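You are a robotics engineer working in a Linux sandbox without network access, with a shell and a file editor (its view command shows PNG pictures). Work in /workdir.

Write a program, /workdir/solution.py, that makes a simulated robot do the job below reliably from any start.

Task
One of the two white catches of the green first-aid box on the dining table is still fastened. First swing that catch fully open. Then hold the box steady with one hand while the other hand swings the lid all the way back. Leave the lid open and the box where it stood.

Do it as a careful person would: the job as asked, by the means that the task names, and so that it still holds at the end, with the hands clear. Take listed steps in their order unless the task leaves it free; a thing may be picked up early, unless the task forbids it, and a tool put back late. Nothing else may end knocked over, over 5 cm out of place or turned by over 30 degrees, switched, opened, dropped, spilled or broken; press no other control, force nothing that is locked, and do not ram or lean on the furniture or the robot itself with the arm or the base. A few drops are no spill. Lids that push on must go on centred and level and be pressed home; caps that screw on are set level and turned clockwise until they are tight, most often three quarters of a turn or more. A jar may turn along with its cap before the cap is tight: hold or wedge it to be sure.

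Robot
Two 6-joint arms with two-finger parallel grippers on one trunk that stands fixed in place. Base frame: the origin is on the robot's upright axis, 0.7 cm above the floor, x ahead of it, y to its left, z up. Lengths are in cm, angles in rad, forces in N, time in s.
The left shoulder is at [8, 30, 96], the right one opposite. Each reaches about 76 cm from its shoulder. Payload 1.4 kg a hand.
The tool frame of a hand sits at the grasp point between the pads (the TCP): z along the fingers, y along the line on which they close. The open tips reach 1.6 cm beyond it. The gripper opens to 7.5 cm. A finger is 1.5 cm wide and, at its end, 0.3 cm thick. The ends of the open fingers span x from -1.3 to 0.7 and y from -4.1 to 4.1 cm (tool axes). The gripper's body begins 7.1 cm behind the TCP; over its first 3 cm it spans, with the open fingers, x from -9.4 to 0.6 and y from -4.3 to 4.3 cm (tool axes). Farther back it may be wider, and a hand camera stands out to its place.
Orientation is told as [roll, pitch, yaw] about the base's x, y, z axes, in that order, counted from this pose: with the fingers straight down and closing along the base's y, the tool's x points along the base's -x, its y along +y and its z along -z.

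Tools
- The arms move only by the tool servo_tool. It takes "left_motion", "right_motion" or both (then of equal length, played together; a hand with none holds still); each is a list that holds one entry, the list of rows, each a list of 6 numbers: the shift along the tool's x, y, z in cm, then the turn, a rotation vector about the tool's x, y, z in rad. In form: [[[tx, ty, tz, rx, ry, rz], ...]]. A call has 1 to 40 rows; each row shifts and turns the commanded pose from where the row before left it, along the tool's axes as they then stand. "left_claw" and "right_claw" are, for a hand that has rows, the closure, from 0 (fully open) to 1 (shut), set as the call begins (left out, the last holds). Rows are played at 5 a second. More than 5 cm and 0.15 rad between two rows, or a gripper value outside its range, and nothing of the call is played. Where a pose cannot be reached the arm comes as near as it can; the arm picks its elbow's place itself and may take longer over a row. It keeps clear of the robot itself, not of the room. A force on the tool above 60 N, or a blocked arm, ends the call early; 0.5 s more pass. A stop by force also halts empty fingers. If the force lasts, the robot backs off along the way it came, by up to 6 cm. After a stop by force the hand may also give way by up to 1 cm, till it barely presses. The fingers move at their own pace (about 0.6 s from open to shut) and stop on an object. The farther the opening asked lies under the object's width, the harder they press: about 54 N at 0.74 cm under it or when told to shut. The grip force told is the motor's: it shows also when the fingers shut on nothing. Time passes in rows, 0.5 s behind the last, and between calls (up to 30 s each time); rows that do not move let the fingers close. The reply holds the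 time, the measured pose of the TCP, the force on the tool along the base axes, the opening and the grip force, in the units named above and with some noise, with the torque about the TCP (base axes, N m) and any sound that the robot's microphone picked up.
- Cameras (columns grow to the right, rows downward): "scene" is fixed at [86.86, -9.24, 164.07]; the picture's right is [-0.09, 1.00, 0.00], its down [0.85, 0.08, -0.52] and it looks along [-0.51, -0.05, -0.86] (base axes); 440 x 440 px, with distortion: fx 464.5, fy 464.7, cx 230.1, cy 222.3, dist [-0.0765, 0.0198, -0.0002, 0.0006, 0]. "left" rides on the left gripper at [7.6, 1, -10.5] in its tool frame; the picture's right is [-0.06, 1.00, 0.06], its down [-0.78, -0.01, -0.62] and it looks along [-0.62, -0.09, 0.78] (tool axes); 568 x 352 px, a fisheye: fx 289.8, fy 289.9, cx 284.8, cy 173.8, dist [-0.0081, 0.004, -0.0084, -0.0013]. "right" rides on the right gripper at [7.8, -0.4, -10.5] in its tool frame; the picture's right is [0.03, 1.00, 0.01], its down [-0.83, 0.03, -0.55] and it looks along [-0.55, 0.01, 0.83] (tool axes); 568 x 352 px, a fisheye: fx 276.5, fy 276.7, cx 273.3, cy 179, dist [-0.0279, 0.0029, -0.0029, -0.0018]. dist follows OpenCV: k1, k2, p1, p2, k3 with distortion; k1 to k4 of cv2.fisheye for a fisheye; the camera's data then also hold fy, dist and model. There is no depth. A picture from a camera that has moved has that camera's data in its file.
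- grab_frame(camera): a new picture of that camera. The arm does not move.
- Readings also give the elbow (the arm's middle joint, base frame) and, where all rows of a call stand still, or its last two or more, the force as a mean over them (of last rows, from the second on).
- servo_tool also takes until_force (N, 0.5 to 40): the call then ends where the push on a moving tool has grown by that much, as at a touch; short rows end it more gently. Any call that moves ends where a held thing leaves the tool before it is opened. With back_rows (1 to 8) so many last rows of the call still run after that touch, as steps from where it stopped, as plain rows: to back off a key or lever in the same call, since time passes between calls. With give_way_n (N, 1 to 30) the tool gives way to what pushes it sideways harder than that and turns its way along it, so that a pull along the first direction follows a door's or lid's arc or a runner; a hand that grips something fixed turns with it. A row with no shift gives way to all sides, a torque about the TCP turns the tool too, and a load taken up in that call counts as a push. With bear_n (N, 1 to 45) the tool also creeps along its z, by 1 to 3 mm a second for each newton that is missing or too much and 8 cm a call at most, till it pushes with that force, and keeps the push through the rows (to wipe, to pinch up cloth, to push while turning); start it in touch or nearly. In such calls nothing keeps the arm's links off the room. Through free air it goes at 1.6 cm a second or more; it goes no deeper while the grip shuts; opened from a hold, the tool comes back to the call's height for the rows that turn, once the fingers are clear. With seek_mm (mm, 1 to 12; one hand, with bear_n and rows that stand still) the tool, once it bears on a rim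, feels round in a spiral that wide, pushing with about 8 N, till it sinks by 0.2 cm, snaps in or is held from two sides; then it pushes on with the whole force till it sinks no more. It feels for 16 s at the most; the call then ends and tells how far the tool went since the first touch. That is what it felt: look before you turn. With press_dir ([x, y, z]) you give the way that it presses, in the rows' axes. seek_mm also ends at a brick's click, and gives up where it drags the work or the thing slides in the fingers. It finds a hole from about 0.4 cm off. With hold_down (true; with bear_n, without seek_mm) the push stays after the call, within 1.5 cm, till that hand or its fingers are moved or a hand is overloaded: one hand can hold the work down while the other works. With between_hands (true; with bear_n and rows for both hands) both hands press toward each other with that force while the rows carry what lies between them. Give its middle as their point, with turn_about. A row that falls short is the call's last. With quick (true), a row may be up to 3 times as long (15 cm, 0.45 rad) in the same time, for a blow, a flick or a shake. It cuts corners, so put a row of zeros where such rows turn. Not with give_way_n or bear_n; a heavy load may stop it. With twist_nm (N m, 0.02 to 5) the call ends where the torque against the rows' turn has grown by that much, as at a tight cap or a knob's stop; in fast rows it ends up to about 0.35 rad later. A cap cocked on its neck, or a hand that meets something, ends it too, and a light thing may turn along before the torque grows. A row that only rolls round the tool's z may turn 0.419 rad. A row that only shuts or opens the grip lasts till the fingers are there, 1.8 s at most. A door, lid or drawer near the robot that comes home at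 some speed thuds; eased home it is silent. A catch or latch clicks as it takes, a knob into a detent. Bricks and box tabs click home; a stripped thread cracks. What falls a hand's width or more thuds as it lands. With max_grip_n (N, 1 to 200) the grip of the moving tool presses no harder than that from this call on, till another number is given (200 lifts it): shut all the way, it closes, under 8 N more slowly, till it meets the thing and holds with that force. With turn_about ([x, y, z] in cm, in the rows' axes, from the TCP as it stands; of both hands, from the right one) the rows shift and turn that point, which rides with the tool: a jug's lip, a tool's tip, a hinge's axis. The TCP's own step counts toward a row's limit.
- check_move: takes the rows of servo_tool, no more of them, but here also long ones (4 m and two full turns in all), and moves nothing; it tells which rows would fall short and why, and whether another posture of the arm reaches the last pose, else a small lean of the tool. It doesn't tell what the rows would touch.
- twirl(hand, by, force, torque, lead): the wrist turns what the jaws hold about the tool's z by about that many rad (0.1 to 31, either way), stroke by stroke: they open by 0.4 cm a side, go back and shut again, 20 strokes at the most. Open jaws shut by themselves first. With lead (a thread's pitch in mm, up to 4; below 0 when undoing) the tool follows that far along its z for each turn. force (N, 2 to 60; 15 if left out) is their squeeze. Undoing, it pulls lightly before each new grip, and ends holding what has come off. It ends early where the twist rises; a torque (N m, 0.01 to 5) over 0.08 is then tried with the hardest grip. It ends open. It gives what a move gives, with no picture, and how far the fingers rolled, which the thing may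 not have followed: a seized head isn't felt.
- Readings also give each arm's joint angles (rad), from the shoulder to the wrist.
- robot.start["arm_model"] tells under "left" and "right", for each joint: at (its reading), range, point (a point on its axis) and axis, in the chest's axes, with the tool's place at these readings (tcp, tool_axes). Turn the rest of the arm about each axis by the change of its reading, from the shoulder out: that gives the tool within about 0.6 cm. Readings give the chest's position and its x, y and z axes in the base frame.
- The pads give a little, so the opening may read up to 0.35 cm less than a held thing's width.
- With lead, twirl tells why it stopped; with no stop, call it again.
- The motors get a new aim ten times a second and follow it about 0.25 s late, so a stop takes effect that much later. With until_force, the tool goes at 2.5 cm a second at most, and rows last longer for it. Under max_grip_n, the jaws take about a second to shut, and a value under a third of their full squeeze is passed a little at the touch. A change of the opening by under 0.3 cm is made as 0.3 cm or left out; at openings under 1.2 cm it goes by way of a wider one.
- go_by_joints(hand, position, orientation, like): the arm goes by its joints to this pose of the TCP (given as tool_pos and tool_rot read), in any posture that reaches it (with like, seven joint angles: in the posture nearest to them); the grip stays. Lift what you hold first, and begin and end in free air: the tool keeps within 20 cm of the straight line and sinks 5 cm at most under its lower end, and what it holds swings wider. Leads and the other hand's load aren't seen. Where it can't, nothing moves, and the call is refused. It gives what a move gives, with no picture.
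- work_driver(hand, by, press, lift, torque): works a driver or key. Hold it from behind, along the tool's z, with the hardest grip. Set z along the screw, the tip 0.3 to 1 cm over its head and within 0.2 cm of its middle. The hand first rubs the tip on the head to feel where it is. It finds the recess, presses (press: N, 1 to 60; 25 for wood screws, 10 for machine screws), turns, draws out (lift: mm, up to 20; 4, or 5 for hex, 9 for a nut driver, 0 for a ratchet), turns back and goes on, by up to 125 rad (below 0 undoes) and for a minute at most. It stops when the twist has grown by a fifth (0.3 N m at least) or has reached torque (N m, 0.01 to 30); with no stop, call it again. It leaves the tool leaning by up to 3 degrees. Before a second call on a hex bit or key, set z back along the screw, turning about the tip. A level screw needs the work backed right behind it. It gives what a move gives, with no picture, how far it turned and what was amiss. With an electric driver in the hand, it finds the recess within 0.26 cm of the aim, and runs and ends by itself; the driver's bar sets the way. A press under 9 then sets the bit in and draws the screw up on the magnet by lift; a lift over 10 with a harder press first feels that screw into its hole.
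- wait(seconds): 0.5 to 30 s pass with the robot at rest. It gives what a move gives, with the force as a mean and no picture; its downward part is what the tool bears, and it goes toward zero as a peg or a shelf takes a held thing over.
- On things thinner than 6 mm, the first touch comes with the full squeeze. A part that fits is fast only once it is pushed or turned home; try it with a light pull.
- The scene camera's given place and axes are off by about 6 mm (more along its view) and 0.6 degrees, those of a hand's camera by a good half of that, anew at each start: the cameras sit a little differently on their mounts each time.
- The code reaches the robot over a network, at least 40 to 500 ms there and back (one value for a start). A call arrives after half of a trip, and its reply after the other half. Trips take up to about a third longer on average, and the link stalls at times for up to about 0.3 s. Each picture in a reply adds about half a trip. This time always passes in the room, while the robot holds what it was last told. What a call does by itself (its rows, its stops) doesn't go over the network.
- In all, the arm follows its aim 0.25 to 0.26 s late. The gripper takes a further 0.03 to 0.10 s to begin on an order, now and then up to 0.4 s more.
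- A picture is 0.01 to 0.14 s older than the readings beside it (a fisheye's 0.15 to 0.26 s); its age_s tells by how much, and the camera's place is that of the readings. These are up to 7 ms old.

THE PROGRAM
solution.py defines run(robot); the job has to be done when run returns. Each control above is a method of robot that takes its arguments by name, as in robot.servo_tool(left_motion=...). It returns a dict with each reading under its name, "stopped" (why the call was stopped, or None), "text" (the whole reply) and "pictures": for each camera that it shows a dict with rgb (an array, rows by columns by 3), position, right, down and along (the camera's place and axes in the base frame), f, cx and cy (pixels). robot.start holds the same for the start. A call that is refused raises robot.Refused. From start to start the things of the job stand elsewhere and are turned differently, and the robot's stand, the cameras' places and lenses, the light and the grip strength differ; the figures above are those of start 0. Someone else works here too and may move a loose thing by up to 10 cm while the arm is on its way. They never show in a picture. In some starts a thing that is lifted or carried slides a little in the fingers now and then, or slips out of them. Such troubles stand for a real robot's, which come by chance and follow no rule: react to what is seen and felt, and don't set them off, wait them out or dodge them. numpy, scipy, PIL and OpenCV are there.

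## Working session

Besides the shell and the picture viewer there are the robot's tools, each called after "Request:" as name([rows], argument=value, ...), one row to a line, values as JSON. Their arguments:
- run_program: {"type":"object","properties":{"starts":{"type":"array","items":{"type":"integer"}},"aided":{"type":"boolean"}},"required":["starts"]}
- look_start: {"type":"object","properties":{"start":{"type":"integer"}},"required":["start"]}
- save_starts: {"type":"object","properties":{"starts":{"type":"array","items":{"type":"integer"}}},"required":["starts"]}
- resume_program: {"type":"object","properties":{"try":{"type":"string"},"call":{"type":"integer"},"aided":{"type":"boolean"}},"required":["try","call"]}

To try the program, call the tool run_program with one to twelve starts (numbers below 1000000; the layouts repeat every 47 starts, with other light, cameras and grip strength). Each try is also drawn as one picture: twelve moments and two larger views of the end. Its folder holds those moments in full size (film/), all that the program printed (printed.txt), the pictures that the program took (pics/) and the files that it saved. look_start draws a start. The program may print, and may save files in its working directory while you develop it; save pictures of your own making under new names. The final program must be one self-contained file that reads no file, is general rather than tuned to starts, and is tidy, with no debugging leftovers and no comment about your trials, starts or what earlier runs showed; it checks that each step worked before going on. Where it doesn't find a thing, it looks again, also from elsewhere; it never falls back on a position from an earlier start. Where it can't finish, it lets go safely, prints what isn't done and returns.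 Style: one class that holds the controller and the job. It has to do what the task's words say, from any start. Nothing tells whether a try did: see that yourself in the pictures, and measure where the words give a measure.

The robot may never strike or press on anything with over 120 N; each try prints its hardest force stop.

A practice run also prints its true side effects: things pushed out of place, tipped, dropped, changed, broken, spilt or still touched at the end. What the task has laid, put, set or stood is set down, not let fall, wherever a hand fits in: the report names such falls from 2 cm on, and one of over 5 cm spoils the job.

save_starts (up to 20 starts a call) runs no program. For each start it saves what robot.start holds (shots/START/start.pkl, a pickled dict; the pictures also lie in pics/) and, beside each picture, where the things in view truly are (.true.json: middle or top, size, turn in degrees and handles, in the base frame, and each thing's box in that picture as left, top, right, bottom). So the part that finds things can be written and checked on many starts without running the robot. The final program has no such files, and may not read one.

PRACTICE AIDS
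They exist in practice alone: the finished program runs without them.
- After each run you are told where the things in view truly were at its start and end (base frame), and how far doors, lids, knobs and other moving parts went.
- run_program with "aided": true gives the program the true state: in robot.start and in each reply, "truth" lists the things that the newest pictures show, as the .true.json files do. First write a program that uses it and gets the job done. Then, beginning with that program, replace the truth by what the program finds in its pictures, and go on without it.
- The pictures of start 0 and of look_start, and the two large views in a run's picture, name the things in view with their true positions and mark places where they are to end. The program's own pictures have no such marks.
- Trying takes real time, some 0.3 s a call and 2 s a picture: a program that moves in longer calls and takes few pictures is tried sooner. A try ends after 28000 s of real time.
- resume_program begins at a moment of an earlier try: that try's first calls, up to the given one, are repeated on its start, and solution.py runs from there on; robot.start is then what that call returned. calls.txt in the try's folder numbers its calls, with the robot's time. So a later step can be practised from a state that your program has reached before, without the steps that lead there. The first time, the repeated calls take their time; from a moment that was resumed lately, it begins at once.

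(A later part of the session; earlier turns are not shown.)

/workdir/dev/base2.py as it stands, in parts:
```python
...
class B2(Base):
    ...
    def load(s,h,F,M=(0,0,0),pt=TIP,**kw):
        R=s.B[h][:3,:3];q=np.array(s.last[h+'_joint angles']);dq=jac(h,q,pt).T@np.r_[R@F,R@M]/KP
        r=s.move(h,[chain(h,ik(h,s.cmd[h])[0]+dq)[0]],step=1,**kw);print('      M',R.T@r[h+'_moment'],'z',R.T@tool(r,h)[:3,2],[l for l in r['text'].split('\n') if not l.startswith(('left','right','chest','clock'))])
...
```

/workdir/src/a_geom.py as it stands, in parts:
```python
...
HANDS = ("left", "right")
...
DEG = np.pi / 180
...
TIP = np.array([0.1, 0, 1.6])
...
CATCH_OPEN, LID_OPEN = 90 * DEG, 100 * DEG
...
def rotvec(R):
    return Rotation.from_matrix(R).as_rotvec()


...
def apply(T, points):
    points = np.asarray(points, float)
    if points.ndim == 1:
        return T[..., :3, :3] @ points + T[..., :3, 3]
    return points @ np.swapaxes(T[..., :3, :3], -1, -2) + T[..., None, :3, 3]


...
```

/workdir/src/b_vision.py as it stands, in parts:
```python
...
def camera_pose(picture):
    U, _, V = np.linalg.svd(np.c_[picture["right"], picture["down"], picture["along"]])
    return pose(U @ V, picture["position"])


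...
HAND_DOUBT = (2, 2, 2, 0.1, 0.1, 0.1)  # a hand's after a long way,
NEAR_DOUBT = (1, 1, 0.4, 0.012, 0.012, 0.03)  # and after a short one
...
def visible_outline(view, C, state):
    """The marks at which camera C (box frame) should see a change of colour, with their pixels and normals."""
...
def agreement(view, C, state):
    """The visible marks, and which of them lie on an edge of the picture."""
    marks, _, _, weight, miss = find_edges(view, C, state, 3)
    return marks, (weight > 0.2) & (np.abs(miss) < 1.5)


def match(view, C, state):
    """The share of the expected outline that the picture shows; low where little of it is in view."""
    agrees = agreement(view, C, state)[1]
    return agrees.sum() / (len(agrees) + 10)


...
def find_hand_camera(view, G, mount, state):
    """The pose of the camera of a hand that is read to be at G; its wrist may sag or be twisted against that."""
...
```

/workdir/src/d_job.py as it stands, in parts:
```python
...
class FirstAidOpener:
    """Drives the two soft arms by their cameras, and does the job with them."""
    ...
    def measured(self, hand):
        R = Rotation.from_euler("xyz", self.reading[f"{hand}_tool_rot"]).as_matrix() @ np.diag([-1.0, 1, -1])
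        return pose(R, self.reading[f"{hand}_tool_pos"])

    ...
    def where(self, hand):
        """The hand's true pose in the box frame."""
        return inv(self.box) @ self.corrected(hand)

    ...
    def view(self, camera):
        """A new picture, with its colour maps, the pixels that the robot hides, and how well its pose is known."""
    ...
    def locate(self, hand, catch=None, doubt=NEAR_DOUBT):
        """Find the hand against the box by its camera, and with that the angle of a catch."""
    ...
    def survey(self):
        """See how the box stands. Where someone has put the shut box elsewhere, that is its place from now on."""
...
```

Request:
run_program(starts=[150,153,157,158,159,164,170,173,177,179])

```text
start 150: the program ran to its end; ended at 171 s after 80 calls; force stops 0; side effects: none; picture: runs/039_start150/film.png
truly, at the start (base frame, cm): first-aid box left catch middle [57.6, -24.1, 82.2], turned to 0.0 degrees (shut 0.0, open 90.0); first-aid box middle [56.8, -12.2, 78.2], turned 46.0 degrees; first-aid box lid middle [56.9, -12.2, 82.5], turned to -0.0 degrees (shut 0.0, open 100.0); bandage roll middle [47.4, -15.6, 77.7]; bandage roll middle [50.6, -12.3, 77.7]; apple middle [70.5, 23.7, 79.3], turned -170.0 degrees; gauze pack middle [64.1, -10.9, 75.8], turned 44.0 degrees; first-aid box right catch middle [70.7, -14.6, 79.4], turned to 90.0 degrees (shut 0.0, open 90.0); right charger bay spring contact middle [43.0, 66.2, 84.0], slid to -0.0 (shut 0.0, open 0.3); fruit bowl middle [74.8, 24.5, 78.3], turned -170.0 degrees; lemon middle [76.3, 28.6, 78.9], turned -50.0 degrees; apple middle [77.6, 21.1, 79.3], turned -110.0 degrees; battery charger middle [42.5, 69.8, 83.2], turned -48.0 degrees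; draughts piece middle [80.2, -24.1, 76.4], turned 132.0 degrees; draughts piece middle [80.1, -18.9, 76.4], turned 132.0 degrees
truly, at the end (base frame, cm): first-aid box left catch middle [60.5, -26.3, 79.4], turned to 90.0 degrees (shut 0.0, open 90.0); first-aid box middle [57.5, -12.5, 78.2], turned 47.0 degrees; first-aid box lid middle [49.7, -5.1, 90.5], turned to 100.0 degrees (shut 0.0, open 100.0); bandage roll middle [48.1, -16.1, 77.7]; bandage roll middle [51.2, -12.7, 77.7]; apple middle [70.5, 23.7, 79.3], turned -170.0 degrees
truly, parts that move: first-aid box left catch turns from 0 (shut) to 90 (open) degrees: 0 at the start, 0 to 90 on the way, 90 at the end; first-aid box lid turns from 0 (shut) to 100 (open) degrees: -0 at the start, -0 to 100 on the way, 100 at the end; first-aid box right catch turns from 0 (shut) to 90 (open) degrees: 90 at the start, 90 to 90 on the way, 90 at the end; right charger bay spring contact slides from 0 (shut) to 3 (open) mm: -0 at the start, -0 to -0 on the way, -0 at the end
Done: the catch and the lid are open.

start 153: the program ran to its end; ended at 180 s after 91 calls; force stops 0; side effects: none; picture: runs/039_start153/film.png
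truly, at the start (base frame, cm): first-aid box left catch middle [61.2, -10.5, 82.8], turned to 0.0 degrees (shut 0.0, open 90.0); first-aid box middle [59.0, 1.3, 78.9], turned 52.0 degrees; first-aid box lid middle [59.1, 1.2, 83.1], turned to -0.0 degrees (shut 0.0, open 100.0); bandage roll middle [50.0, -3.2, 78.3]; apple middle [72.3, 21.0, 79.9], turned 158.0 degrees; apple middle [75.2, 28.1, 79.9], turned 98.0 degrees; fruit bowl middle [75.8, 23.7, 79.0], turned 98.0 degrees; right charger bay spring contact middle [49.6, 68.6, 84.6], slid to -0.0 (shut 0.0, open 0.3); draughts piece middle [78.6, -21.1, 77.0], turned 128.0 degrees; lemon middle [79.9, 22.1, 79.5], turned -142.0 degrees; battery charger middle [49.3, 72.2, 83.9], turned -50.0 degrees
truly, at the end (base frame, cm): first-aid box left catch middle [64.6, -12.1, 80.1], turned to 90.0 degrees (shut 0.0, open 90.0); first-aid box middle [60.1, 1.3, 78.9], turned 53.0 degrees; first-aid box lid middle [51.5, 7.8, 91.1], turned to 100.0 degrees (shut 0.0, open 100.0); battery charger middle [49.3, 72.2, 83.9], turned -50.0 degrees; saline bottle flap middle [57.8, -8.8, 81.1], turned to -0.0 degrees (shut 0.0, open 130.0); saline bottle middle [57.6, -8.7, 78.3], turned 53.0 degrees; bandage roll middle [51.1, -3.3, 78.3]; apple middle [72.3, 21.0, 79.9], turned 158.0 degrees; saline bottle flap middle [59.7, -6.2, 81.1], turned to -0.0 degrees (shut 0.0, open 130.0); plaster pack middle [61.3, 7.9, 77.1], turned 56.0 degrees; apple middle [75.2, 28.1, 79.9], turned 98.0 degrees; saline bottle middle [59.6, -6.1, 78.3], turned 53.0 degrees
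truly, parts that move: first-aid box left catch turns from 0 (shut) to 90 (open) degrees: 0 at the start, 0 to 90 on the way, 90 at the end; first-aid box lid turns from 0 (shut) to 100 (open) degrees: -0 at the start, -0 to 100 on the way, 100 at the end; right charger bay spring contact slides from 0 (shut) to 3 (open) mm: -0 at the start, -0 to -0 on the way, -0 at the end; first-aid box right catch turns from 0 (shut) to 90 (open) degrees: 90 at the start, 90 to 90 on the way, 90 at the end; saline bottle flap turns from 0 (shut) to 130 (open) degrees: -0 at the start, -0 to -0 on the way, -0 at the end; saline bottle flap turns from 0 (shut) to 130 (open) degrees: -0 at the start, -0 to -0 on the way, -0 at the end; saline bottle flap turns from 0 (shut) to 130 (open) degrees: -0 at the start, -0 to -0 on the way, -0 at the end; saline bottle flap turns from 0 (shut) to 130 (open) degrees: -0 at the start, -0 to -0 on the way, -0 at the end
Done: the catch and the lid are open.

start 157: the program ran to its end; ended at 192 s after 106 calls; force stops 0; side effects: none; picture: runs/039_start157/film.png
truly, at the start (base frame, cm): first-aid box left catch middle [60.1, 4.0, 81.9], turned to 0.0 degrees (shut 0.0, open 90.0); first-aid box middle [48.4, 6.7, 77.9], turned 119.0 degrees; first-aid box lid middle [48.4, 6.7, 82.1], turned to -0.0 degrees (shut 0.0, open 100.0); first-aid box right catch middle [54.7, 19.3, 79.1], turned to 90.0 degrees (shut 0.0, open 90.0); plaster pack middle [42.9, 10.5, 76.0], turned 122.0 degrees; apple middle [69.1, 27.2, 79.0], turned -168.0 degrees; bandage roll middle [46.7, 0.7, 77.3]; fruit bowl middle [73.4, 28.1, 78.0], turned -168.0 degrees; lemon middle [74.7, 32.3, 78.6], turned -48.0 degrees;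 apple middle [76.3, 24.8, 79.0], turned -108.0 degrees; battery charger middle [35.0, 72.1, 82.9], turned -42.0 degrees
truly, at the end (base frame, cm): first-aid box left catch middle [62.4, 5.2, 79.1], turned to 90.0 degrees (shut 0.0, open 90.0); first-aid box middle [48.4, 6.6, 77.9], turned 119.0 degrees; first-aid box lid middle [38.9, 1.5, 90.2], turned to 100.0 degrees (shut 0.0, open 100.0); first-aid box right catch middle [54.7, 19.3, 79.1], turned to 90.0 degrees (shut 0.0, open 90.0); gauze pack middle [49.2, 14.0, 75.4], turned 117.0 degrees; plaster pack middle [42.8, 10.5, 76.0], turned 122.0 degrees; apple middle [69.1, 27.2, 79.0], turned -168.0 degrees; saline bottle flap middle [53.4, 6.1, 80.7], turned to -0.0 degrees (shut 0.0, open 130.0); saline bottle middle [53.3, 6.0, 77.6], turned 119.0 degrees; bandage roll middle [48.9, -3.4, 77.3]; saline bottle flap middle [55.0, 3.2, 80.7], turned to -0.0 degrees (shut 0.0, open 130.0); lemon middle [74.4, 31.2, 78.6], turned -40.0 degrees; bandage roll middle [46.7, 0.6, 77.3]; fruit bowl middle [73.4, 28.1, 78.0], turned -168.0 degrees; saline bottle middle [54.8, 3.1, 77.6], turned 119.0 degrees
truly, parts that move: first-aid box left catch turns from 0 (shut) to 90 (open) degrees: 0 at the start, 0 to 90 on the way, 90 at the end; first-aid box lid turns from 0 (shut) to 100 (open) degrees: -0 at the start, -0 to 100 on the way, 100 at the end; first-aid box right catch turns from 0 (shut) to 90 (open) degrees: 90 at the start, 90 to 90 on the way, 90 at the end; saline bottle flap turns from 0 (shut) to 130 (open) degrees: -0 at the start, -0 to -0 on the way, -0 at the end; saline bottle flap turns from 0 (shut) to 130 (open) degrees: -0 at the start, -0 to -0 on the way, -0 at the end; saline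 bottle flap turns from 0 (shut) to 130 (open) degrees: -0 at the start, -0 to -0 on the way, -0 at the end; saline bottle flap turns from 0 (shut) to 130 (open) degrees: -0 at the start, -0 to -0 on the way, -0 at the end; saline bottle flap turns from 0 (shut) to 130 (open) degrees: -0 at the start, -0 to -0 on the way, -0 at the end
Done: the catch and the lid are open.

start 158: the program ran to its end; ended at 199 s after 111 calls; force stops 0; side effects: none; picture: runs/039_start158/film.png
truly, at the start (base frame, cm): first-aid box left catch middle [52.2, 8.6, 81.5], turned to 0.0 degrees (shut 0.0, open 90.0); first-aid box middle [57.2, -2.3, 77.6], turned -113.0 degrees; first-aid box lid middle [57.2, -2.3, 81.8], turned to -0.0 degrees (shut 0.0, open 100.0); first-aid box right catch middle [43.4, -5.1, 78.8], turned to 90.0 degrees (shut 0.0, open 90.0); apple middle [67.9, 23.7, 78.6], turned -160.0 degrees; lemon middle [72.8, 29.6, 78.2], turned -40.0 degrees; fruit bowl middle [72.1, 25.2, 77.7], turned -160.0 degrees; apple middle [75.4, 22.4, 78.6], turned -100.0 degrees
truly, at the end (base frame, cm): first-aid box left catch middle [50.1, 9.4, 78.8], turned to 90.0 degrees (shut 0.0, open 90.0); first-aid box middle [57.5, -2.7, 77.6], turned -114.0 degrees; first-aid box lid middle [67.3, -7.0, 89.8], turned to 100.0 degrees (shut 0.0, open 100.0); first-aid box right catch middle [43.6, -5.3, 78.8], turned to 90.0 degrees (shut 0.0, open 90.0); apple middle [67.9, 23.7, 78.6], turned -160.0 degrees; gauze pack middle [51.1, -6.4, 75.0], turned -116.0 degrees; plaster pack middle [57.8, -9.4, 75.6], turned -111.0 degrees; saline bottle flap middle [57.5, 7.7, 80.3], turned to -0.0 degrees (shut 0.0, open 130.0); lemon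 middle [72.8, 29.6, 78.2], turned -40.0 degrees; saline bottle middle [57.7, 7.6, 77.3], turned -114.0 degrees; saline bottle flap middle [56.2, 4.7, 80.3], turned to -0.0 degrees (shut 0.0, open 130.0); fruit bowl middle [72.1, 25.2, 77.7], turned -160.0 degrees
truly, parts that move: first-aid box left catch turns from 0 (shut) to 90 (open) degrees: 0 at the start, 0 to 90 on the way, 90 at the end; first-aid box lid turns from 0 (shut) to 100 (open) degrees: -0 at the start, -0 to 100 on the way, 100 at the end; first-aid box right catch turns from 0 (shut) to 90 (open) degrees: 90 at the start, 90 to 90 on the way, 90 at the end; saline bottle flap turns from 0 (shut) to 130 (open) degrees: -0 at the start, -0 to -0 on the way, -0 at the end; saline bottle flap turns from 0 (shut) to 130 (open) degrees: -0 at the start, -0 to -0 on the way, -0 at the end; saline bottle flap turns from 0 (shut) to 130 (open) degrees: -0 at the start, -0 to -0 on the way, -0 at the end; saline bottle flap turns from 0 (shut) to 130 (open) degrees: -0 at the start, -0 to -0 on the way, -0 at the end; saline bottle flap turns from 0 (shut) to 130 (open) degrees: -0 at the start, -0 to -0 on the way, -0 at the end
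Done: the catch and the lid are open.

start 159: the program ran to its end; ended at 252 s after 140 calls; force stops 0; side effects: none; picture: runs/039_start159/film.png
truly, at the start (base frame, cm): first-aid box left catch middle [67.5, 1.8, 82.3], turned to 0.0 degrees (shut 0.0, open 90.0); first-aid box middle [57.9, -5.3, 78.4], turned 168.0 degrees; first-aid box lid middle [57.9, -5.2, 82.6], turned to -0.0 degrees (shut 0.0, open 100.0); first-aid box right catch middle [52.4, 7.8, 79.5], turned to 90.0 degrees (shut 0.0, open 90.0); plaster pack middle [51.4, -7.0, 76.5], turned 171.0 degrees; right charger bay spring contact middle [50.9, 62.9, 84.1], slid to -0.0 (shut 0.0, open 0.3); left charger bay spring contact middle [47.1, 67.5, 84.1], slid to -0.0 (shut 0.0, open 0.3); battery charger middle [50.6, 66.5, 83.4], turned -50.0 degrees
truly, at the end (base frame, cm): first-aid box left catch middle [68.0, 5.3, 79.5], turned to 90.0 degrees (shut 0.0, open 90.0); first-aid box middle [57.9, -4.7, 78.4], turned 169.0 degrees; first-aid box lid middle [55.9, -15.2, 90.6], turned to 100.0 degrees (shut 0.0, open 100.0); first-aid box right catch middle [52.2, 8.3, 79.5], turned to 90.0 degrees (shut 0.0, open 90.0); plaster pack middle [51.5, -6.5, 76.5], turned 172.0 degrees; bandage roll middle [61.5, -9.8, 77.8]
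truly, parts that move: first-aid box left catch turns from 0 (shut) to 90 (open) degrees: 0 at the start, 0 to 90 on the way, 90 at the end; first-aid box lid turns from 0 (shut) to 100 (open) degrees: -0 at the start, -0 to 100 on the way, 100 at the end; first-aid box right catch turns from 0 (shut) to 90 (open) degrees: 90 at the start, 90 to 90 on the way, 90 at the end; right charger bay spring contact slides from 0 (shut) to 3 (open) mm: -0 at the start, -0 to -0 on the way, -0 at the end; left charger bay spring contact slides from 0 (shut) to 3 (open) mm: -0 at the start, -0 to -0 on the way, -0 at the end; corn flake dispenser knob turns from 0 (shut) to 360 (open) degrees: -0 at the start, -0 to -0 on the way, -0 at the end; saline bottle flap turns from 0 (shut) to 130 (open) degrees: -0 at the start, -0 to -0 on the way, -0 at the end; saline bottle flap turns from 0 (shut) to 130 (open) degrees: -0 at the start, -0 to -0 on the way, -0 at the end
Done: the catch and the lid are open.

start 164: the program ran to its end; ended at 203 s after 103 calls; force stops 0; side effects: none; picture: runs/039_start164/film.png
truly, at the start (base frame, cm): first-aid box left catch middle [54.3, -9.4, 81.6], turned to 0.0 degrees (shut 0.0, open 90.0); first-aid box middle [54.3, 2.6, 77.6], turned 42.0 degrees; first-aid box lid middle [54.4, 2.5, 81.9], turned to -0.0 degrees (shut 0.0, open 100.0); bandage roll middle [44.7, -0.1, 77.1]; apple middle [69.4, 20.3, 78.7], turned 168.0 degrees; apple middle [70.9, 27.8, 78.7], turned 108.0 degrees; fruit bowl middle [72.3, 23.6, 77.7], turned 108.0 degrees; lemon middle [76.6, 22.8, 78.3], turned -132.0 degrees; first-aid box right catch middle [68.1, -0.8, 78.8], turned to 90.0 degrees (shut 0.0, open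 90.0); draughts piece middle [79.7, -18.1, 75.8], turned 120.0 degrees
truly, at the end (base frame, cm): first-aid box left catch middle [55.3, -11.2, 78.8], turned to 90.0 degrees (shut 0.0, open 90.0); first-aid box middle [53.8, 2.8, 77.6], turned 40.0 degrees; first-aid box lid middle [46.9, 11.0, 89.9], turned to 100.0 degrees (shut 0.0, open 100.0); saline bottle flap middle [49.4, -6.5, 80.2], turned to -0.0 degrees (shut 0.0, open 130.0); saline bottle middle [49.3, -6.4, 77.2], turned 40.0 degrees; saline bottle flap middle [51.9, -4.4, 80.2], turned to -0.0 degrees (shut 0.0, open 130.0); apple middle [70.9, 27.8, 78.7], turned 108.0 degrees; saline bottle middle [51.8, -4.3, 77.2], turned 40.0 degrees; plaster pack middle [56.5, 9.0, 75.9], turned 43.0 degrees; bandage roll middle [47.6, 3.2, 77.1]; apple middle [69.4, 20.3, 78.7], turned 168.0 degrees; saline bottle flap middle [54.4, -2.2, 80.2], turned to -0.0 degrees (shut 0.0, open 130.0); bandage roll middle [44.1, 0.3, 77.1]
truly, parts that move: first-aid box left catch turns from 0 (shut) to 90 (open) degrees: 0 at the start, 0 to 90 on the way, 90 at the end; first-aid box lid turns from 0 (shut) to 100 (open) degrees: -0 at the start, -0 to 100 on the way, 100 at the end; first-aid box right catch turns from 0 (shut) to 90 (open) degrees: 90 at the start, 90 to 90 on the way, 90 at the end; saline bottle flap turns from 0 (shut) to 130 (open) degrees: -0 at the start, -0 to -0 on the way, -0 at the end; saline bottle flap turns from 0 (shut) to 130 (open) degrees: -0 at the start, -0 to -0 on the way, -0 at the end; saline bottle flap turns from 0 (shut) to 130 (open) degrees: -0 at the start, -0 to -0 on the way, -0 at the end; saline bottle flap turns from 0 (shut) to 130 (open) degrees: -0 at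 the start, -0 to -0 on the way, -0 at the end; saline bottle flap turns from 0 (shut) to 130 (open) degrees: -0 at the start, -0 to -0 on the way, -0 at the end
Done: the catch and the lid are open.

start 170: the program ran to its end; ended at 192 s after 90 calls; force stops 0; side effects: none; picture: runs/039_start170/film.png
truly, at the start (base frame, cm): first-aid box left catch middle [51.1, -18.5, 82.1], turned to 0.0 degrees (shut 0.0, open 90.0); first-aid box middle [54.3, -7.0, 78.2], turned 26.0 degrees; first-aid box lid middle [54.3, -7.1, 82.4], turned to -0.0 degrees (shut 0.0, open 100.0); bandage roll middle [44.3, -7.0, 77.6]; bandage roll middle [48.4, -5.0, 77.6]; first-aid box right catch middle [66.6, -13.9, 79.4], turned to 90.0 degrees (shut 0.0, open 90.0); plaster pack middle [58.4, -1.7, 76.4], turned 29.0 degrees; right charger bay spring contact middle [44.3, 66.2, 83.9], slid to -0.0 (shut 0.0, open 0.3); battery charger middle [43.7, 69.8, 83.2], turned -46.0 degrees; apple middle [78.1, 20.9, 79.2], turned 178.0 degrees
truly, at the end (base frame, cm): first-aid box left catch middle [53.1, -20.5, 79.4], turned to 90.0 degrees (shut 0.0, open 90.0); first-aid box middle [54.7, -6.4, 78.2], turned 28.0 degrees; first-aid box lid middle [49.8, 3.1, 90.4], turned to 100.0 degrees (shut 0.0, open 100.0); saline bottle flap middle [48.3, -14.6, 80.5], turned to -0.0 degrees (shut 0.0, open 130.0); saline bottle middle [48.2, -14.4, 77.7], turned 28.0 degrees; saline bottle flap middle [51.2, -13.0, 80.5], turned to -0.0 degrees (shut 0.0, open 130.0); saline bottle middle [51.1, -12.9, 77.7], turned 28.0 degrees; saline bottle flap middle [54.1, -11.5, 80.5], turned to -0.0 degrees (shut 0.0, open 130.0); saline bottle middle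 [54.1, -11.3, 77.7], turned 28.0 degrees; bandage roll middle [44.7, -6.7, 77.6]; bandage roll middle [48.7, -4.6, 77.6]; first-aid box right catch middle [67.2, -13.1, 79.4], turned to 90.0 degrees (shut 0.0, open 90.0)
truly, parts that move: first-aid box left catch turns from 0 (shut) to 90 (open) degrees: 0 at the start, 0 to 90 on the way, 90 at the end; first-aid box lid turns from 0 (shut) to 100 (open) degrees: -0 at the start, -0 to 100 on the way, 100 at the end; first-aid box right catch turns from 0 (shut) to 90 (open) degrees: 90 at the start, 90 to 90 on the way, 90 at the end; right charger bay spring contact slides from 0 (shut) to 3 (open) mm: -0 at the start, -0 to -0 on the way, -0 at the end; saline bottle flap turns from 0 (shut) to 130 (open) degrees: -0 at the start, -0 to -0 on the way, -0 at the end; saline bottle flap turns from 0 (shut) to 130 (open) degrees: -0 at the start, -0 to -0 on the way, -0 at the end; saline bottle flap turns from 0 (shut) to 130 (open) degrees: -0 at the start, -0 to -0 on the way, -0 at the end; saline bottle flap turns from 0 (shut) to 130 (open) degrees: -0 at the start, -0 to -0 on the way, -0 at the end
Done: the catch and the lid are open.

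start 173: the program ran to its end; ended at 629 s after 274 calls; force stops 0; side effects: none; picture: runs/039_start173/film.png
truly, at the start (base frame, cm): first-aid box left catch middle [60.2, 5.5, 83.2], turned to 0.0 degrees (shut 0.0, open 90.0); first-aid box middle [51.5, 13.7, 79.3], turned 89.0 degrees; first-aid box lid middle [51.5, 13.7, 83.5], turned to -0.0 degrees (shut 0.0, open 100.0); first-aid box right catch middle [63.3, 21.5, 80.5], turned to 90.0 degrees (shut 0.0, open 90.0); bandage roll middle [46.9, 4.8, 78.7]; apple middle [79.4, 34.9, 80.3], turned 126.0 degrees; apple middle [80.2, 27.3, 80.3], turned -174.0 degrees; fruit bowl middle [82.0, 31.4, 79.4], turned 126.0 degrees
truly, at the end (base frame, cm): first-aid box left catch middle [62.5, 5.7, 80.5], turned to 90.0 degrees (shut 0.0, open 90.0); first-aid box middle [51.0, 13.8, 79.3], turned 89.0 degrees; first-aid box lid middle [51.1, 13.8, 83.5], turned to -0.0 degrees (shut 0.0, open 100.0); first-aid box right catch middle [62.8, 21.7, 80.5], turned to 90.0 degrees (shut 0.0, open 90.0)
truly, parts that move: first-aid box left catch turns from 0 (shut) to 90 (open) degrees: 0 at the start, 0 to 90 on the way, 90 at the end; first-aid box lid turns from 0 (shut) to 100 (open) degrees: -0 at the start, -0 to -0 on the way, -0 at the end; first-aid box right catch turns from 0 (shut) to 90 (open) degrees: 90 at the start, 90 to 90 on the way, 90 at the end; saline bottle flap turns from 0 (shut) to 130 (open) degrees: -0 at the start, -0 to -0 on the way, -0 at the end
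Letting go to look again: the right camera does not see the box where it should be.
Letting go to look again: the right camera does not see the box where it should be.
Letting go to look again: the right camera does not see the box where it should be.
Letting go to look again: the right camera does not see the box where it should be.
Letting go to look again: the right camera does not see the box where it should be.
Letting go to look again: the right camera does not see the box where it should be.
Letting go to look again: the right camera does not see the box where it should be.
Letting go to look again: the right camera does not see the box where it should be.
Not done: the lid has not been seen to stay all the way back.

start 177: the program ran to its end; ended at 190 s after 103 calls; force stops 0; side effects: none; picture: runs/039_start177/film.png
truly, at the start (base frame, cm): first-aid box left catch middle [57.6, 14.7, 82.0], turned to 0.0 degrees (shut 0.0, open 90.0); first-aid box middle [56.4, 2.8, 78.0], turned -144.0 degrees; first-aid box lid middle [56.4, 2.9, 82.3], turned to -0.0 degrees (shut 0.0, open 100.0); first-aid box right catch middle [43.1, 7.5, 79.2], turned to 90.0 degrees (shut 0.0, open 90.0); gauze pack middle [49.1, 2.7, 75.5], turned -146.0 degrees; plaster pack middle [53.4, -3.2, 76.2], turned -141.0 degrees; draughts piece middle [73.3, -18.4, 76.2], turned 129.0 degrees; apple middle [74.5, 15.8, 79.1], turned 141.0 degrees; draughts piece middle [73.4, -13.2, 76.2], turned 129.0 degrees; draughts piece middle [78.3, -23.8, 76.2], turned 129.0 degrees; apple middle [79.3, 21.7, 79.1], turned 81.0 degrees; fruit bowl middle [78.6, 17.4, 78.1], turned 81.0 degrees; draughts piece middle [78.5, -18.6, 76.2], turned 129.0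 degrees; battery charger middle [42.4, 73.2, 83.0], turned -48.0 degrees; draughts piece middle [78.6, -13.4, 76.2], turned 129.0 degrees
truly, at the end (base frame, cm): first-aid box left catch middle [56.5, 16.5, 79.2], turned to 90.0 degrees (shut 0.0, open 90.0); first-aid box middle [56.7, 2.3, 78.0], turned -145.0 degrees; first-aid box lid middle [62.9, -6.4, 90.3], turned to 100.0 degrees (shut 0.0, open 100.0); first-aid box right catch middle [43.4, 7.2, 79.2], turned to 90.0 degrees (shut 0.0, open 90.0); battery charger middle [42.4, 73.2, 83.0], turned -48.0 degrees; saline bottle flap middle [56.7, 7.4, 80.6], turned to -0.0 degrees (shut 0.0, open 130.0); saline bottle flap middle [59.4, 9.3, 80.6], turned to -0.0 degrees (shut 0.0, open 130.0); saline bottle flap middle [62.1, 11.2, 80.6], turned to -0.0 degrees (shut 0.0, open 130.0); saline bottle middle [56.8, 7.3, 77.6], turned -145.0 degrees; saline bottle middle [59.5, 9.2, 77.6], turned -145.0 degrees; saline bottle middle [62.2, 11.1, 77.6], turned -145.0 degrees; rechargeable battery middle [31.3, 79.6, 82.6], turned -48.0 degrees; gauze pack middle [49.3, 2.4, 75.5], turned -147.0 degrees
truly, parts that move: first-aid box left catch turns from 0 (shut) to 90 (open) degrees: 0 at the start, 0 to 90 on the way, 90 at the end; first-aid box lid turns from 0 (shut) to 100 (open) degrees: -0 at the start, -0 to 100 on the way, 100 at the end; first-aid box right catch turns from 0 (shut) to 90 (open) degrees: 90 at the start, 90 to 90 on the way, 90 at the end; saline bottle flap turns from 0 (shut) to 130 (open) degrees: -0 at the start, -0 to -0 on the way, -0 at the end; saline bottle flap turns from 0 (shut) to 130 (open) degrees: -0 at the start, -0 to -0 on the way, -0 at the end; saline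 bottle flap turns from 0 (shut) to 130 (open) degrees: -0 at the start, -0 to -0 on the way, -0 at the end; saline bottle flap turns from 0 (shut) to 130 (open) degrees: -0 at the start, -0 to -0 on the way, -0 at the end; saline bottle flap turns from 0 (shut) to 130 (open) degrees: -0 at the start, -0 to -0 on the way, -0 at the end
Done: the catch and the lid are open.

start 179: the program ran to its end; ended at 213 s after 118 calls; force stops 0; side effects: none; picture: runs/039_start179/film.png
truly, at the start (base frame, cm): first-aid box left catch middle [66.9, -7.3, 82.4], turned to 0.0 degrees (shut 0.0, open 90.0); first-aid box middle [55.4, -10.7, 78.4], turned 148.0 degrees; first-aid box lid middle [55.5, -10.7, 82.7], turned to -0.0 degrees (shut 0.0, open 100.0); plaster pack middle [48.8, -10.1, 76.5], turned 151.0 degrees; first-aid box right catch middle [54.7, 3.4, 79.6], turned to 90.0 degrees (shut 0.0, open 90.0); right charger bay spring contact middle [53.6, 64.4, 84.2], slid to -0.0 (shut 0.0, open 0.3); battery charger middle [53.3, 68.1, 83.4], turned -52.0 degrees; draughts piece middle [82.9, -27.4, 76.6], turned 127.0 degrees
truly, at the end (base frame, cm): first-aid box left catch middle [68.3, -5.0, 79.6], turned to 90.0 degrees (shut 0.0, open 90.0); first-aid box middle [55.3, -10.7, 78.4], turned 148.0 degrees; first-aid box lid middle [49.7, -19.9, 90.7], turned to 100.0 degrees (shut 0.0, open 100.0); bandage roll middle [56.9, -16.8, 77.8]; battery charger middle [53.3, 68.1, 83.4], turned -52.0 degrees; bandage roll middle [60.8, -19.2, 77.8]; plaster pack middle [48.7, -10.2, 76.5], turned 151.0 degrees; saline bottle flap middle [60.0, -8.7, 81.4], turned to -0.0 degrees (shut 0.0, open 130.0); saline bottle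 flap middle [62.8, -10.4, 81.4], turned to -0.0 degrees (shut 0.0, open 130.0); saline bottle middle [59.9, -8.9, 78.2], turned 148.0 degrees; saline bottle flap middle [65.6, -12.2, 81.4], turned to -0.0 degrees (shut 0.0, open 130.0); saline bottle middle [62.7, -10.6, 78.2], turned 148.0 degrees; first-aid box right catch middle [54.6, 3.4, 79.6], turned to 90.0 degrees (shut 0.0, open 90.0); gauze pack middle [52.5, -3.9, 76.0], turned 146.0 degrees; saline bottle middle [65.5, -12.3, 78.2], turned 148.0 degrees
truly, parts that move: first-aid box left catch turns from 0 (shut) to 90 (open) degrees: 0 at the start, 0 to 90 on the way, 90 at the end; first-aid box lid turns from 0 (shut) to 100 (open) degrees: -0 at the start, -0 to 100 on the way, 100 at the end; first-aid box right catch turns from 0 (shut) to 90 (open) degrees: 90 at the start, 90 to 90 on the way, 90 at the end; right charger bay spring contact slides from 0 (shut) to 3 (open) mm: -0 at the start, -0 to -0 on the way, -0 at the end; saline bottle flap turns from 0 (shut) to 130 (open) degrees: -0 at the start, -0 to -0 on the way, -0 at the end; saline bottle flap turns from 0 (shut) to 130 (open) degrees: -0 at the start, -0 to -0 on the way, -0 at the end; saline bottle flap turns from 0 (shut) to 130 (open) degrees: -0 at the start, -0 to -0 on the way, -0 at the end; saline bottle flap turns from 0 (shut) to 130 (open) degrees: -0 at the start, -0 to -0 on the way, -0 at the end
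Done: the catch and the lid are open.
```

```bash
cd /workdir && ls runs/039_start173/pics | grep png | head -60 | tr '\n' ' '; echo; sed -n 40,85p runs/039_start173/calls.txt | tr '\n' ';'
```

```text
000_left.png 000_right.png 000_scene.png 001_scene.png 004_scene.png 005_left.png 010_left.png 019_left.png 023_left.png 038_left.png 043_left.png 047_left.png 056_left.png 057_scene.png 061_scene.png 064_scene.png 065_left.png 068_left.png 072_left.png 076_left.png 082_scene.png 083_right.png 087_right.png 096_scene.png 099_scene.png 100_left.png 102_left.png 105_left.png 110_left.png 115_scene.png 116_right.png 119_right.png 127_scene.png 129_scene.png 130_left.png 132_left.png 135_left.png 140_scene.png 141_right.png 146_right.png 153_scene.png 155_scene.png 156_left.png 159_left.png 162_left.png 167_scene.png 168_right.png 173_right.png 180_scene.png 182_scene.png 183_left.png 185_left.png 188_left.png 190_left.png 195_left.png 200_scene.png 201_right.png 206_right.png 213_scene.png 215_scene.png 
40 65.2 s servo_tool;41 66.5 s servo_tool;42 67.8 s servo_tool;43 71.7 s servo_tool;44 74.3 s servo_tool;45 74.5 s grab_frame;46 75.1 s grab_frame;47 78.0 s servo_tool;48 86.3 s servo_tool;49 86.5 s grab_frame;50 96.0 s servo_tool;51 96.2 s grab_frame;52 96.6 s grab_frame;53 99.3 s servo_tool;54 100.4 s servo_tool;55 100.6 s grab_frame;56 102.2 s servo_tool;57 103.3 s servo_tool;58 103.5 s grab_frame;59 104.8 s servo_tool;60 106.2 s servo_tool;61 107.3 s servo_tool;62 107.5 s grab_frame;63 110.6 s servo_tool;64 112.0 s servo_tool;65 120.2 s servo_tool;66 120.5 s grab_frame;67 120.9 s grab_frame;68 122.8 s servo_tool;69 125.2 s servo_tool;70 126.3 s servo_tool;71 126.5 s grab_frame;72 132.0 s servo_tool;73 140.3 s servo_tool;74 141.9 s servo_tool;75 145.0 s servo_tool;76 153.3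 s servo_tool;77 153.5 s grab_frame;78 163.1 s servo_tool;79 163.3 s grab_frame;80 163.7 s grab_frame;81 166.2 s servo_tool;82 166.4 s grab_frame;83 167.9 s servo_tool;84 169.1 s servo_tool;85 169.3 s grab_frame;
```

View /workdir/runs/039_start173/film.png

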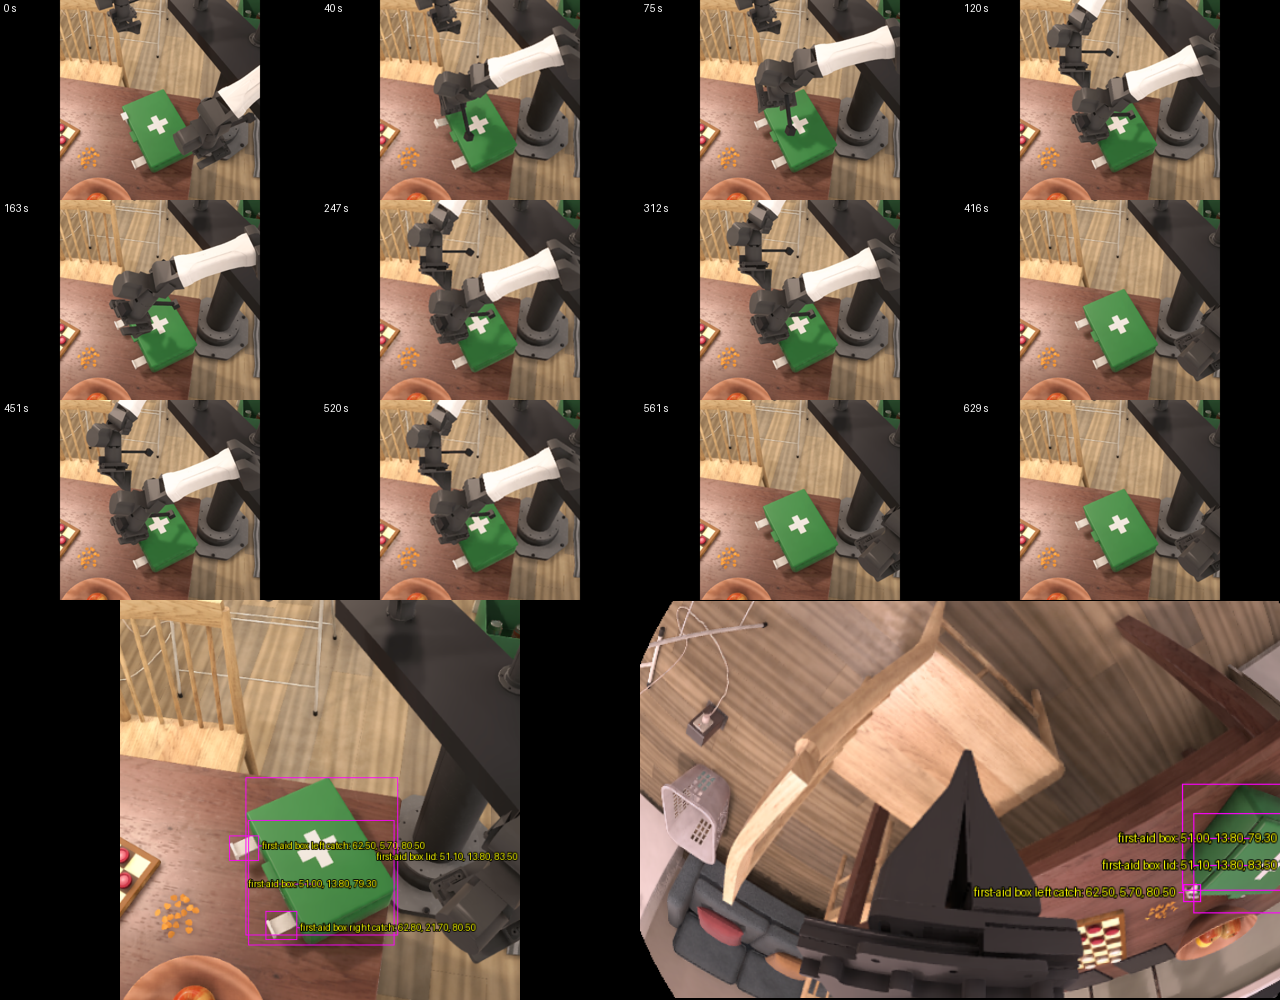

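```bash
cd /workdir && python3 - <<'E'
from PIL import Image
d='runs/039_start173/pics/'
fs=['083_right','087_right','116_right','119_right']
im=Image.new('RGB',(568*2,352*2))
for i,f in enumerate(fs): im.paste(Image.open(d+f+'.png'),(568*(i%2),352*(i//2)))
im.save('/tmp/m173.png')
E
cat dev/common.py; ls dev; cat runs/039_start173/pics/087_right.json
```

```text
import json,pickle,glob,sys,time,os
for _f in sorted(glob.glob('/workdir/src/[a-d]_*.py')): exec(compile(open(_f).read(),_f,'exec'))
np.set_printoptions(precision=2,suppress=True,linewidth=220)
def trueB(T):
    b=T['first-aid box'];a=-unit(T['first-aid box lid']['axis'])
    if 'first-aid box right catch' in T and 'first-aid box left catch' in T: a=unit(np.array(T['first-aid box right catch']['pivot'])-T['first-aid box left catch']['pivot'])+a
    return pose(turn(Z_AXIS,np.arctan2(a[1],a[0])),b['centre'][:2]+[b['foot_top_z'][0]])
def shotB(n):
    L=[]
    for f in glob.glob(f'/workdir/shots/{n}/pics/*.true.json'): L+=json.load(open(f))['things']
    return trueB({t['name']:t for t in L})
K
L
PR
a1.py
a2.py
a3.py
a4.py
a5.py
a6.py
base.py
base2.py
common.py
e1.py
e10.py
e11.py
e2.py
e3.py
e4.py
e5.py
e6.py
e7.py
e8.py
e9.py
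ed.py
f1.py
hooks.py
kin.py
meet.pkl
mkprobe.py
mkprobe2.py
mont.py
p1.py
p10.py
p2.py
p3.py
p4.py
p5.py
p6.py
p7.py
p8.py
p9.py
probes.pkl
probes2.pkl
q1.py
q2.py
q3.py
q4.py
q5.py
q6.py
q7.py
q8.py
show.py
t1.py
t2.py
t3.py
t4.py
t5.py
t6.py
t7.py
t8.py
t9.py
v1.py
vis.py
x1.py
x2.py
x2a.py
x3.py
{"position": [45.1, -6.55, 87.14], "right": [-0.1608, 0.7588, 0.6312], "down": [0.4719, -0.5026, 0.7244], "along": [0.8669, 0.4144, -0.2772], "f": 292.9, "cx": 297.3, "cy": 173.9, "fy": 293.1, "dist": [-0.0151, 0.0037, -0.0048, -0.0007], "model": "fisheye", "age_s": 0.218}
```

View /tmp/m173.png

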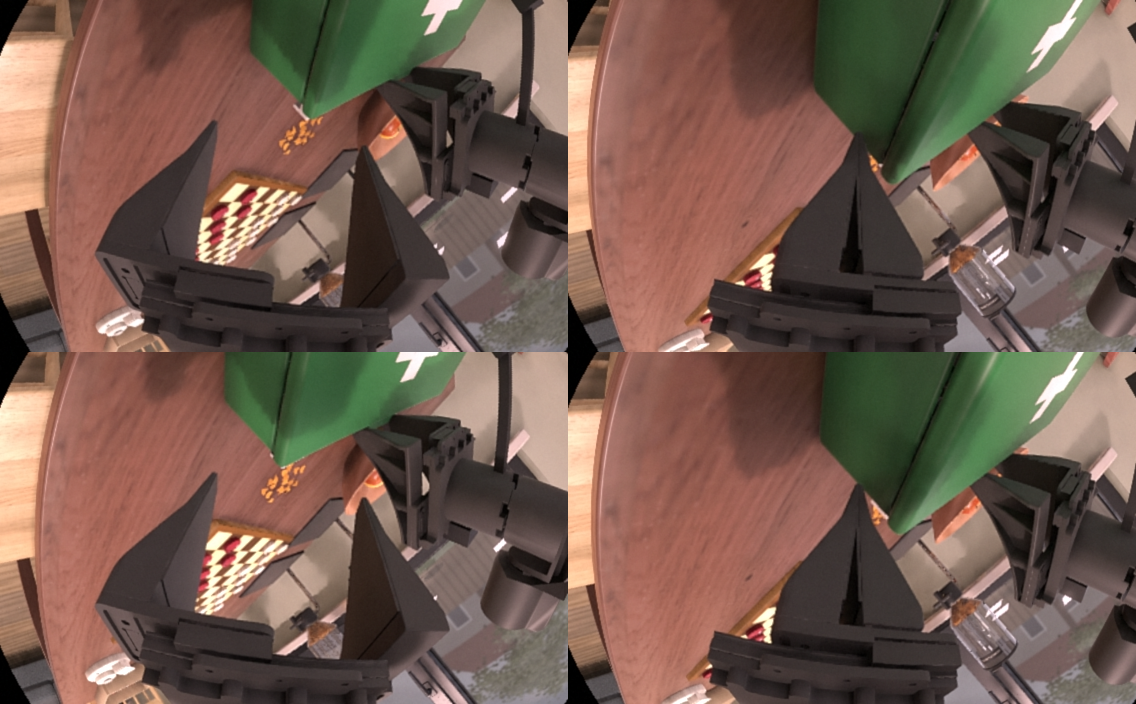

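```bash
cd /workdir && cat > dev/r1.py <<'E'
exec(open('/workdir/dev/common.py').read())
from PIL import Image
d='/workdir/runs/039_start173/pics/'
def pic(n):
    p=json.load(open(d+n+'.json'));p['rgb']=np.array(Image.open(d+n+'.png').convert('RGB'));return p
S=pickle.load(open('/workdir/shots/173/start.pkl','rb'))
class R:
    Refused=KeyError;start=S
    def grab_frame(s,camera): return {'pictures':{camera:s.p}}
r=R();job=FirstAidOpener(r);job.reading=dict(S)
M={h:inv(job.measured(h))@camera_pose(S['pictures'][h]) for h in HANDS}
def setp(n,w=None):
    r.p=pic(n);h=n.split('_')[1]
    if h in HANDS:
        T=camera_pose(r.p)@inv(M[h]);job.reading[h+'_tool_pos']=T[:3,3];job.reading[h+'_tool_rot']=Rotation.from_matrix(T[:3,:3]@np.diag([-1.,1,-1])).as_euler('xyz');job.reading[h+'_grip_width']=w
    return h
ims=[]
def draw(v,C,st):
    im=v['rgb'].copy();im[v['hidden']>0]//=2
    m,px,nr,g=visible_outline(v,C,st);ok=agreement(v,C,st)[1]
    for p,o in zip(px,ok): cv2.circle(im,tuple(p.round().astype(int)),1,(0,255,255) if o else (255,0,0),-1)
    return im
def loc(n,w,doubt=NEAR_DOUBT):
    h=setp(n,w);v=dict(job.view(h),doubt=doubt);G=job.where(h)
    C,st=find_hand_camera(v,G,job.mount[h],job.state)
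    true=job.box@C@inv(job.mount[h]);read=job.measured(h)
    print(n,'%.2f'%match(v,C,st),len(agreement(v,C,st)[0]),'tip',apply(C@inv(job.mount[h]),TIP),'guess',apply(G,TIP),'shift',true[:3,3]-read[:3,3],rotvec(read[:3,:3].T@true[:3,:3])/DEG)
    if h=='right': ims.append(np.hstack([draw(v,G@job.mount[h],st),draw(v,C,st)]))
    try: job.locate(h,None,doubt)
    except RuntimeError as e: print('  FAIL')
if __name__=='__main__':
    setp('061_scene');job.survey();job.state[:2]=CATCH_OPEN
    loc('065_left',6.2,HAND_DOUBT);loc('076_left',6.2);job.reading['left_grip_width']=3.9
    loc('083_right',7.5,HAND_DOUBT);loc('087_right',0)
    loc('116_right',7.5,HAND_DOUBT);loc('119_right',0)
    loc('141_right',7.5,HAND_DOUBT);loc('146_right',0)
    Image.fromarray(np.vstack(ims[:4])).save('/tmp/r1.png')
E
echo ok
```

```text
ok
```

Request:
save_starts(starts=[173])

```text
shots/173: start.pkl, pics/000_scene.true.json, pics/000_right.true.json, pics/000_left.true.json
```

```bash
cd /workdir && python3 dev/r1.py
```

```text
065_left 0.88 139 tip [ 0.23 -8.69 13.26] guess [ 0.41 -8.7  13.68] shift [ 0.03 -0.2  -0.39] [-0.39  1.59  2.78]
076_left 0.85 114 tip [  0.01 -10.36   7.02] guess [  0.05 -10.23   7.06] shift [ 0.16 -0.24 -0.43] [-0.35  1.58  2.85]
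083_right 0.89 89 tip [-16.75  -4.89  10.4 ] guess [-15.76  -4.56  10.61] shift [ 0.28 -0.97 -0.21] [ 0.62 -1.14  0.11]
087_right 0.44 103 tip [-12.87  -7.28   4.95] guess [-13.53  -6.17   5.7 ] shift [ 1.28 -0.45 -1.14] [-6.69 -5.91 -3.27]
  FAIL
116_right 0.82 89 tip [-15.41  -4.48  11.86] guess [-15.44  -4.62  11.7 ] shift [ 0.12 -0.93 -0.04] [ 0.86 -1.71  0.25]
119_right 0.45 89 tip [-13.31  -7.1    4.84] guess [-13.85  -6.01   5.71] shift [ 1.12 -0.52 -1.08] [-5.95 -6.2  -2.94]
  FAIL
141_right 0.85 86 tip [-15.54  -4.71  11.84] guess [-15.45  -4.68  11.88] shift [ 0.14 -1.02 -0.08] [ 0.92 -1.8   0.55]
146_right 0.48 87 tip [-13.45  -6.27   4.81] guess [-13.62  -6.07   5.74] shift [ 0.12 -0.89 -1.17] [ -4.58 -10.26   0.74]
  FAIL
```

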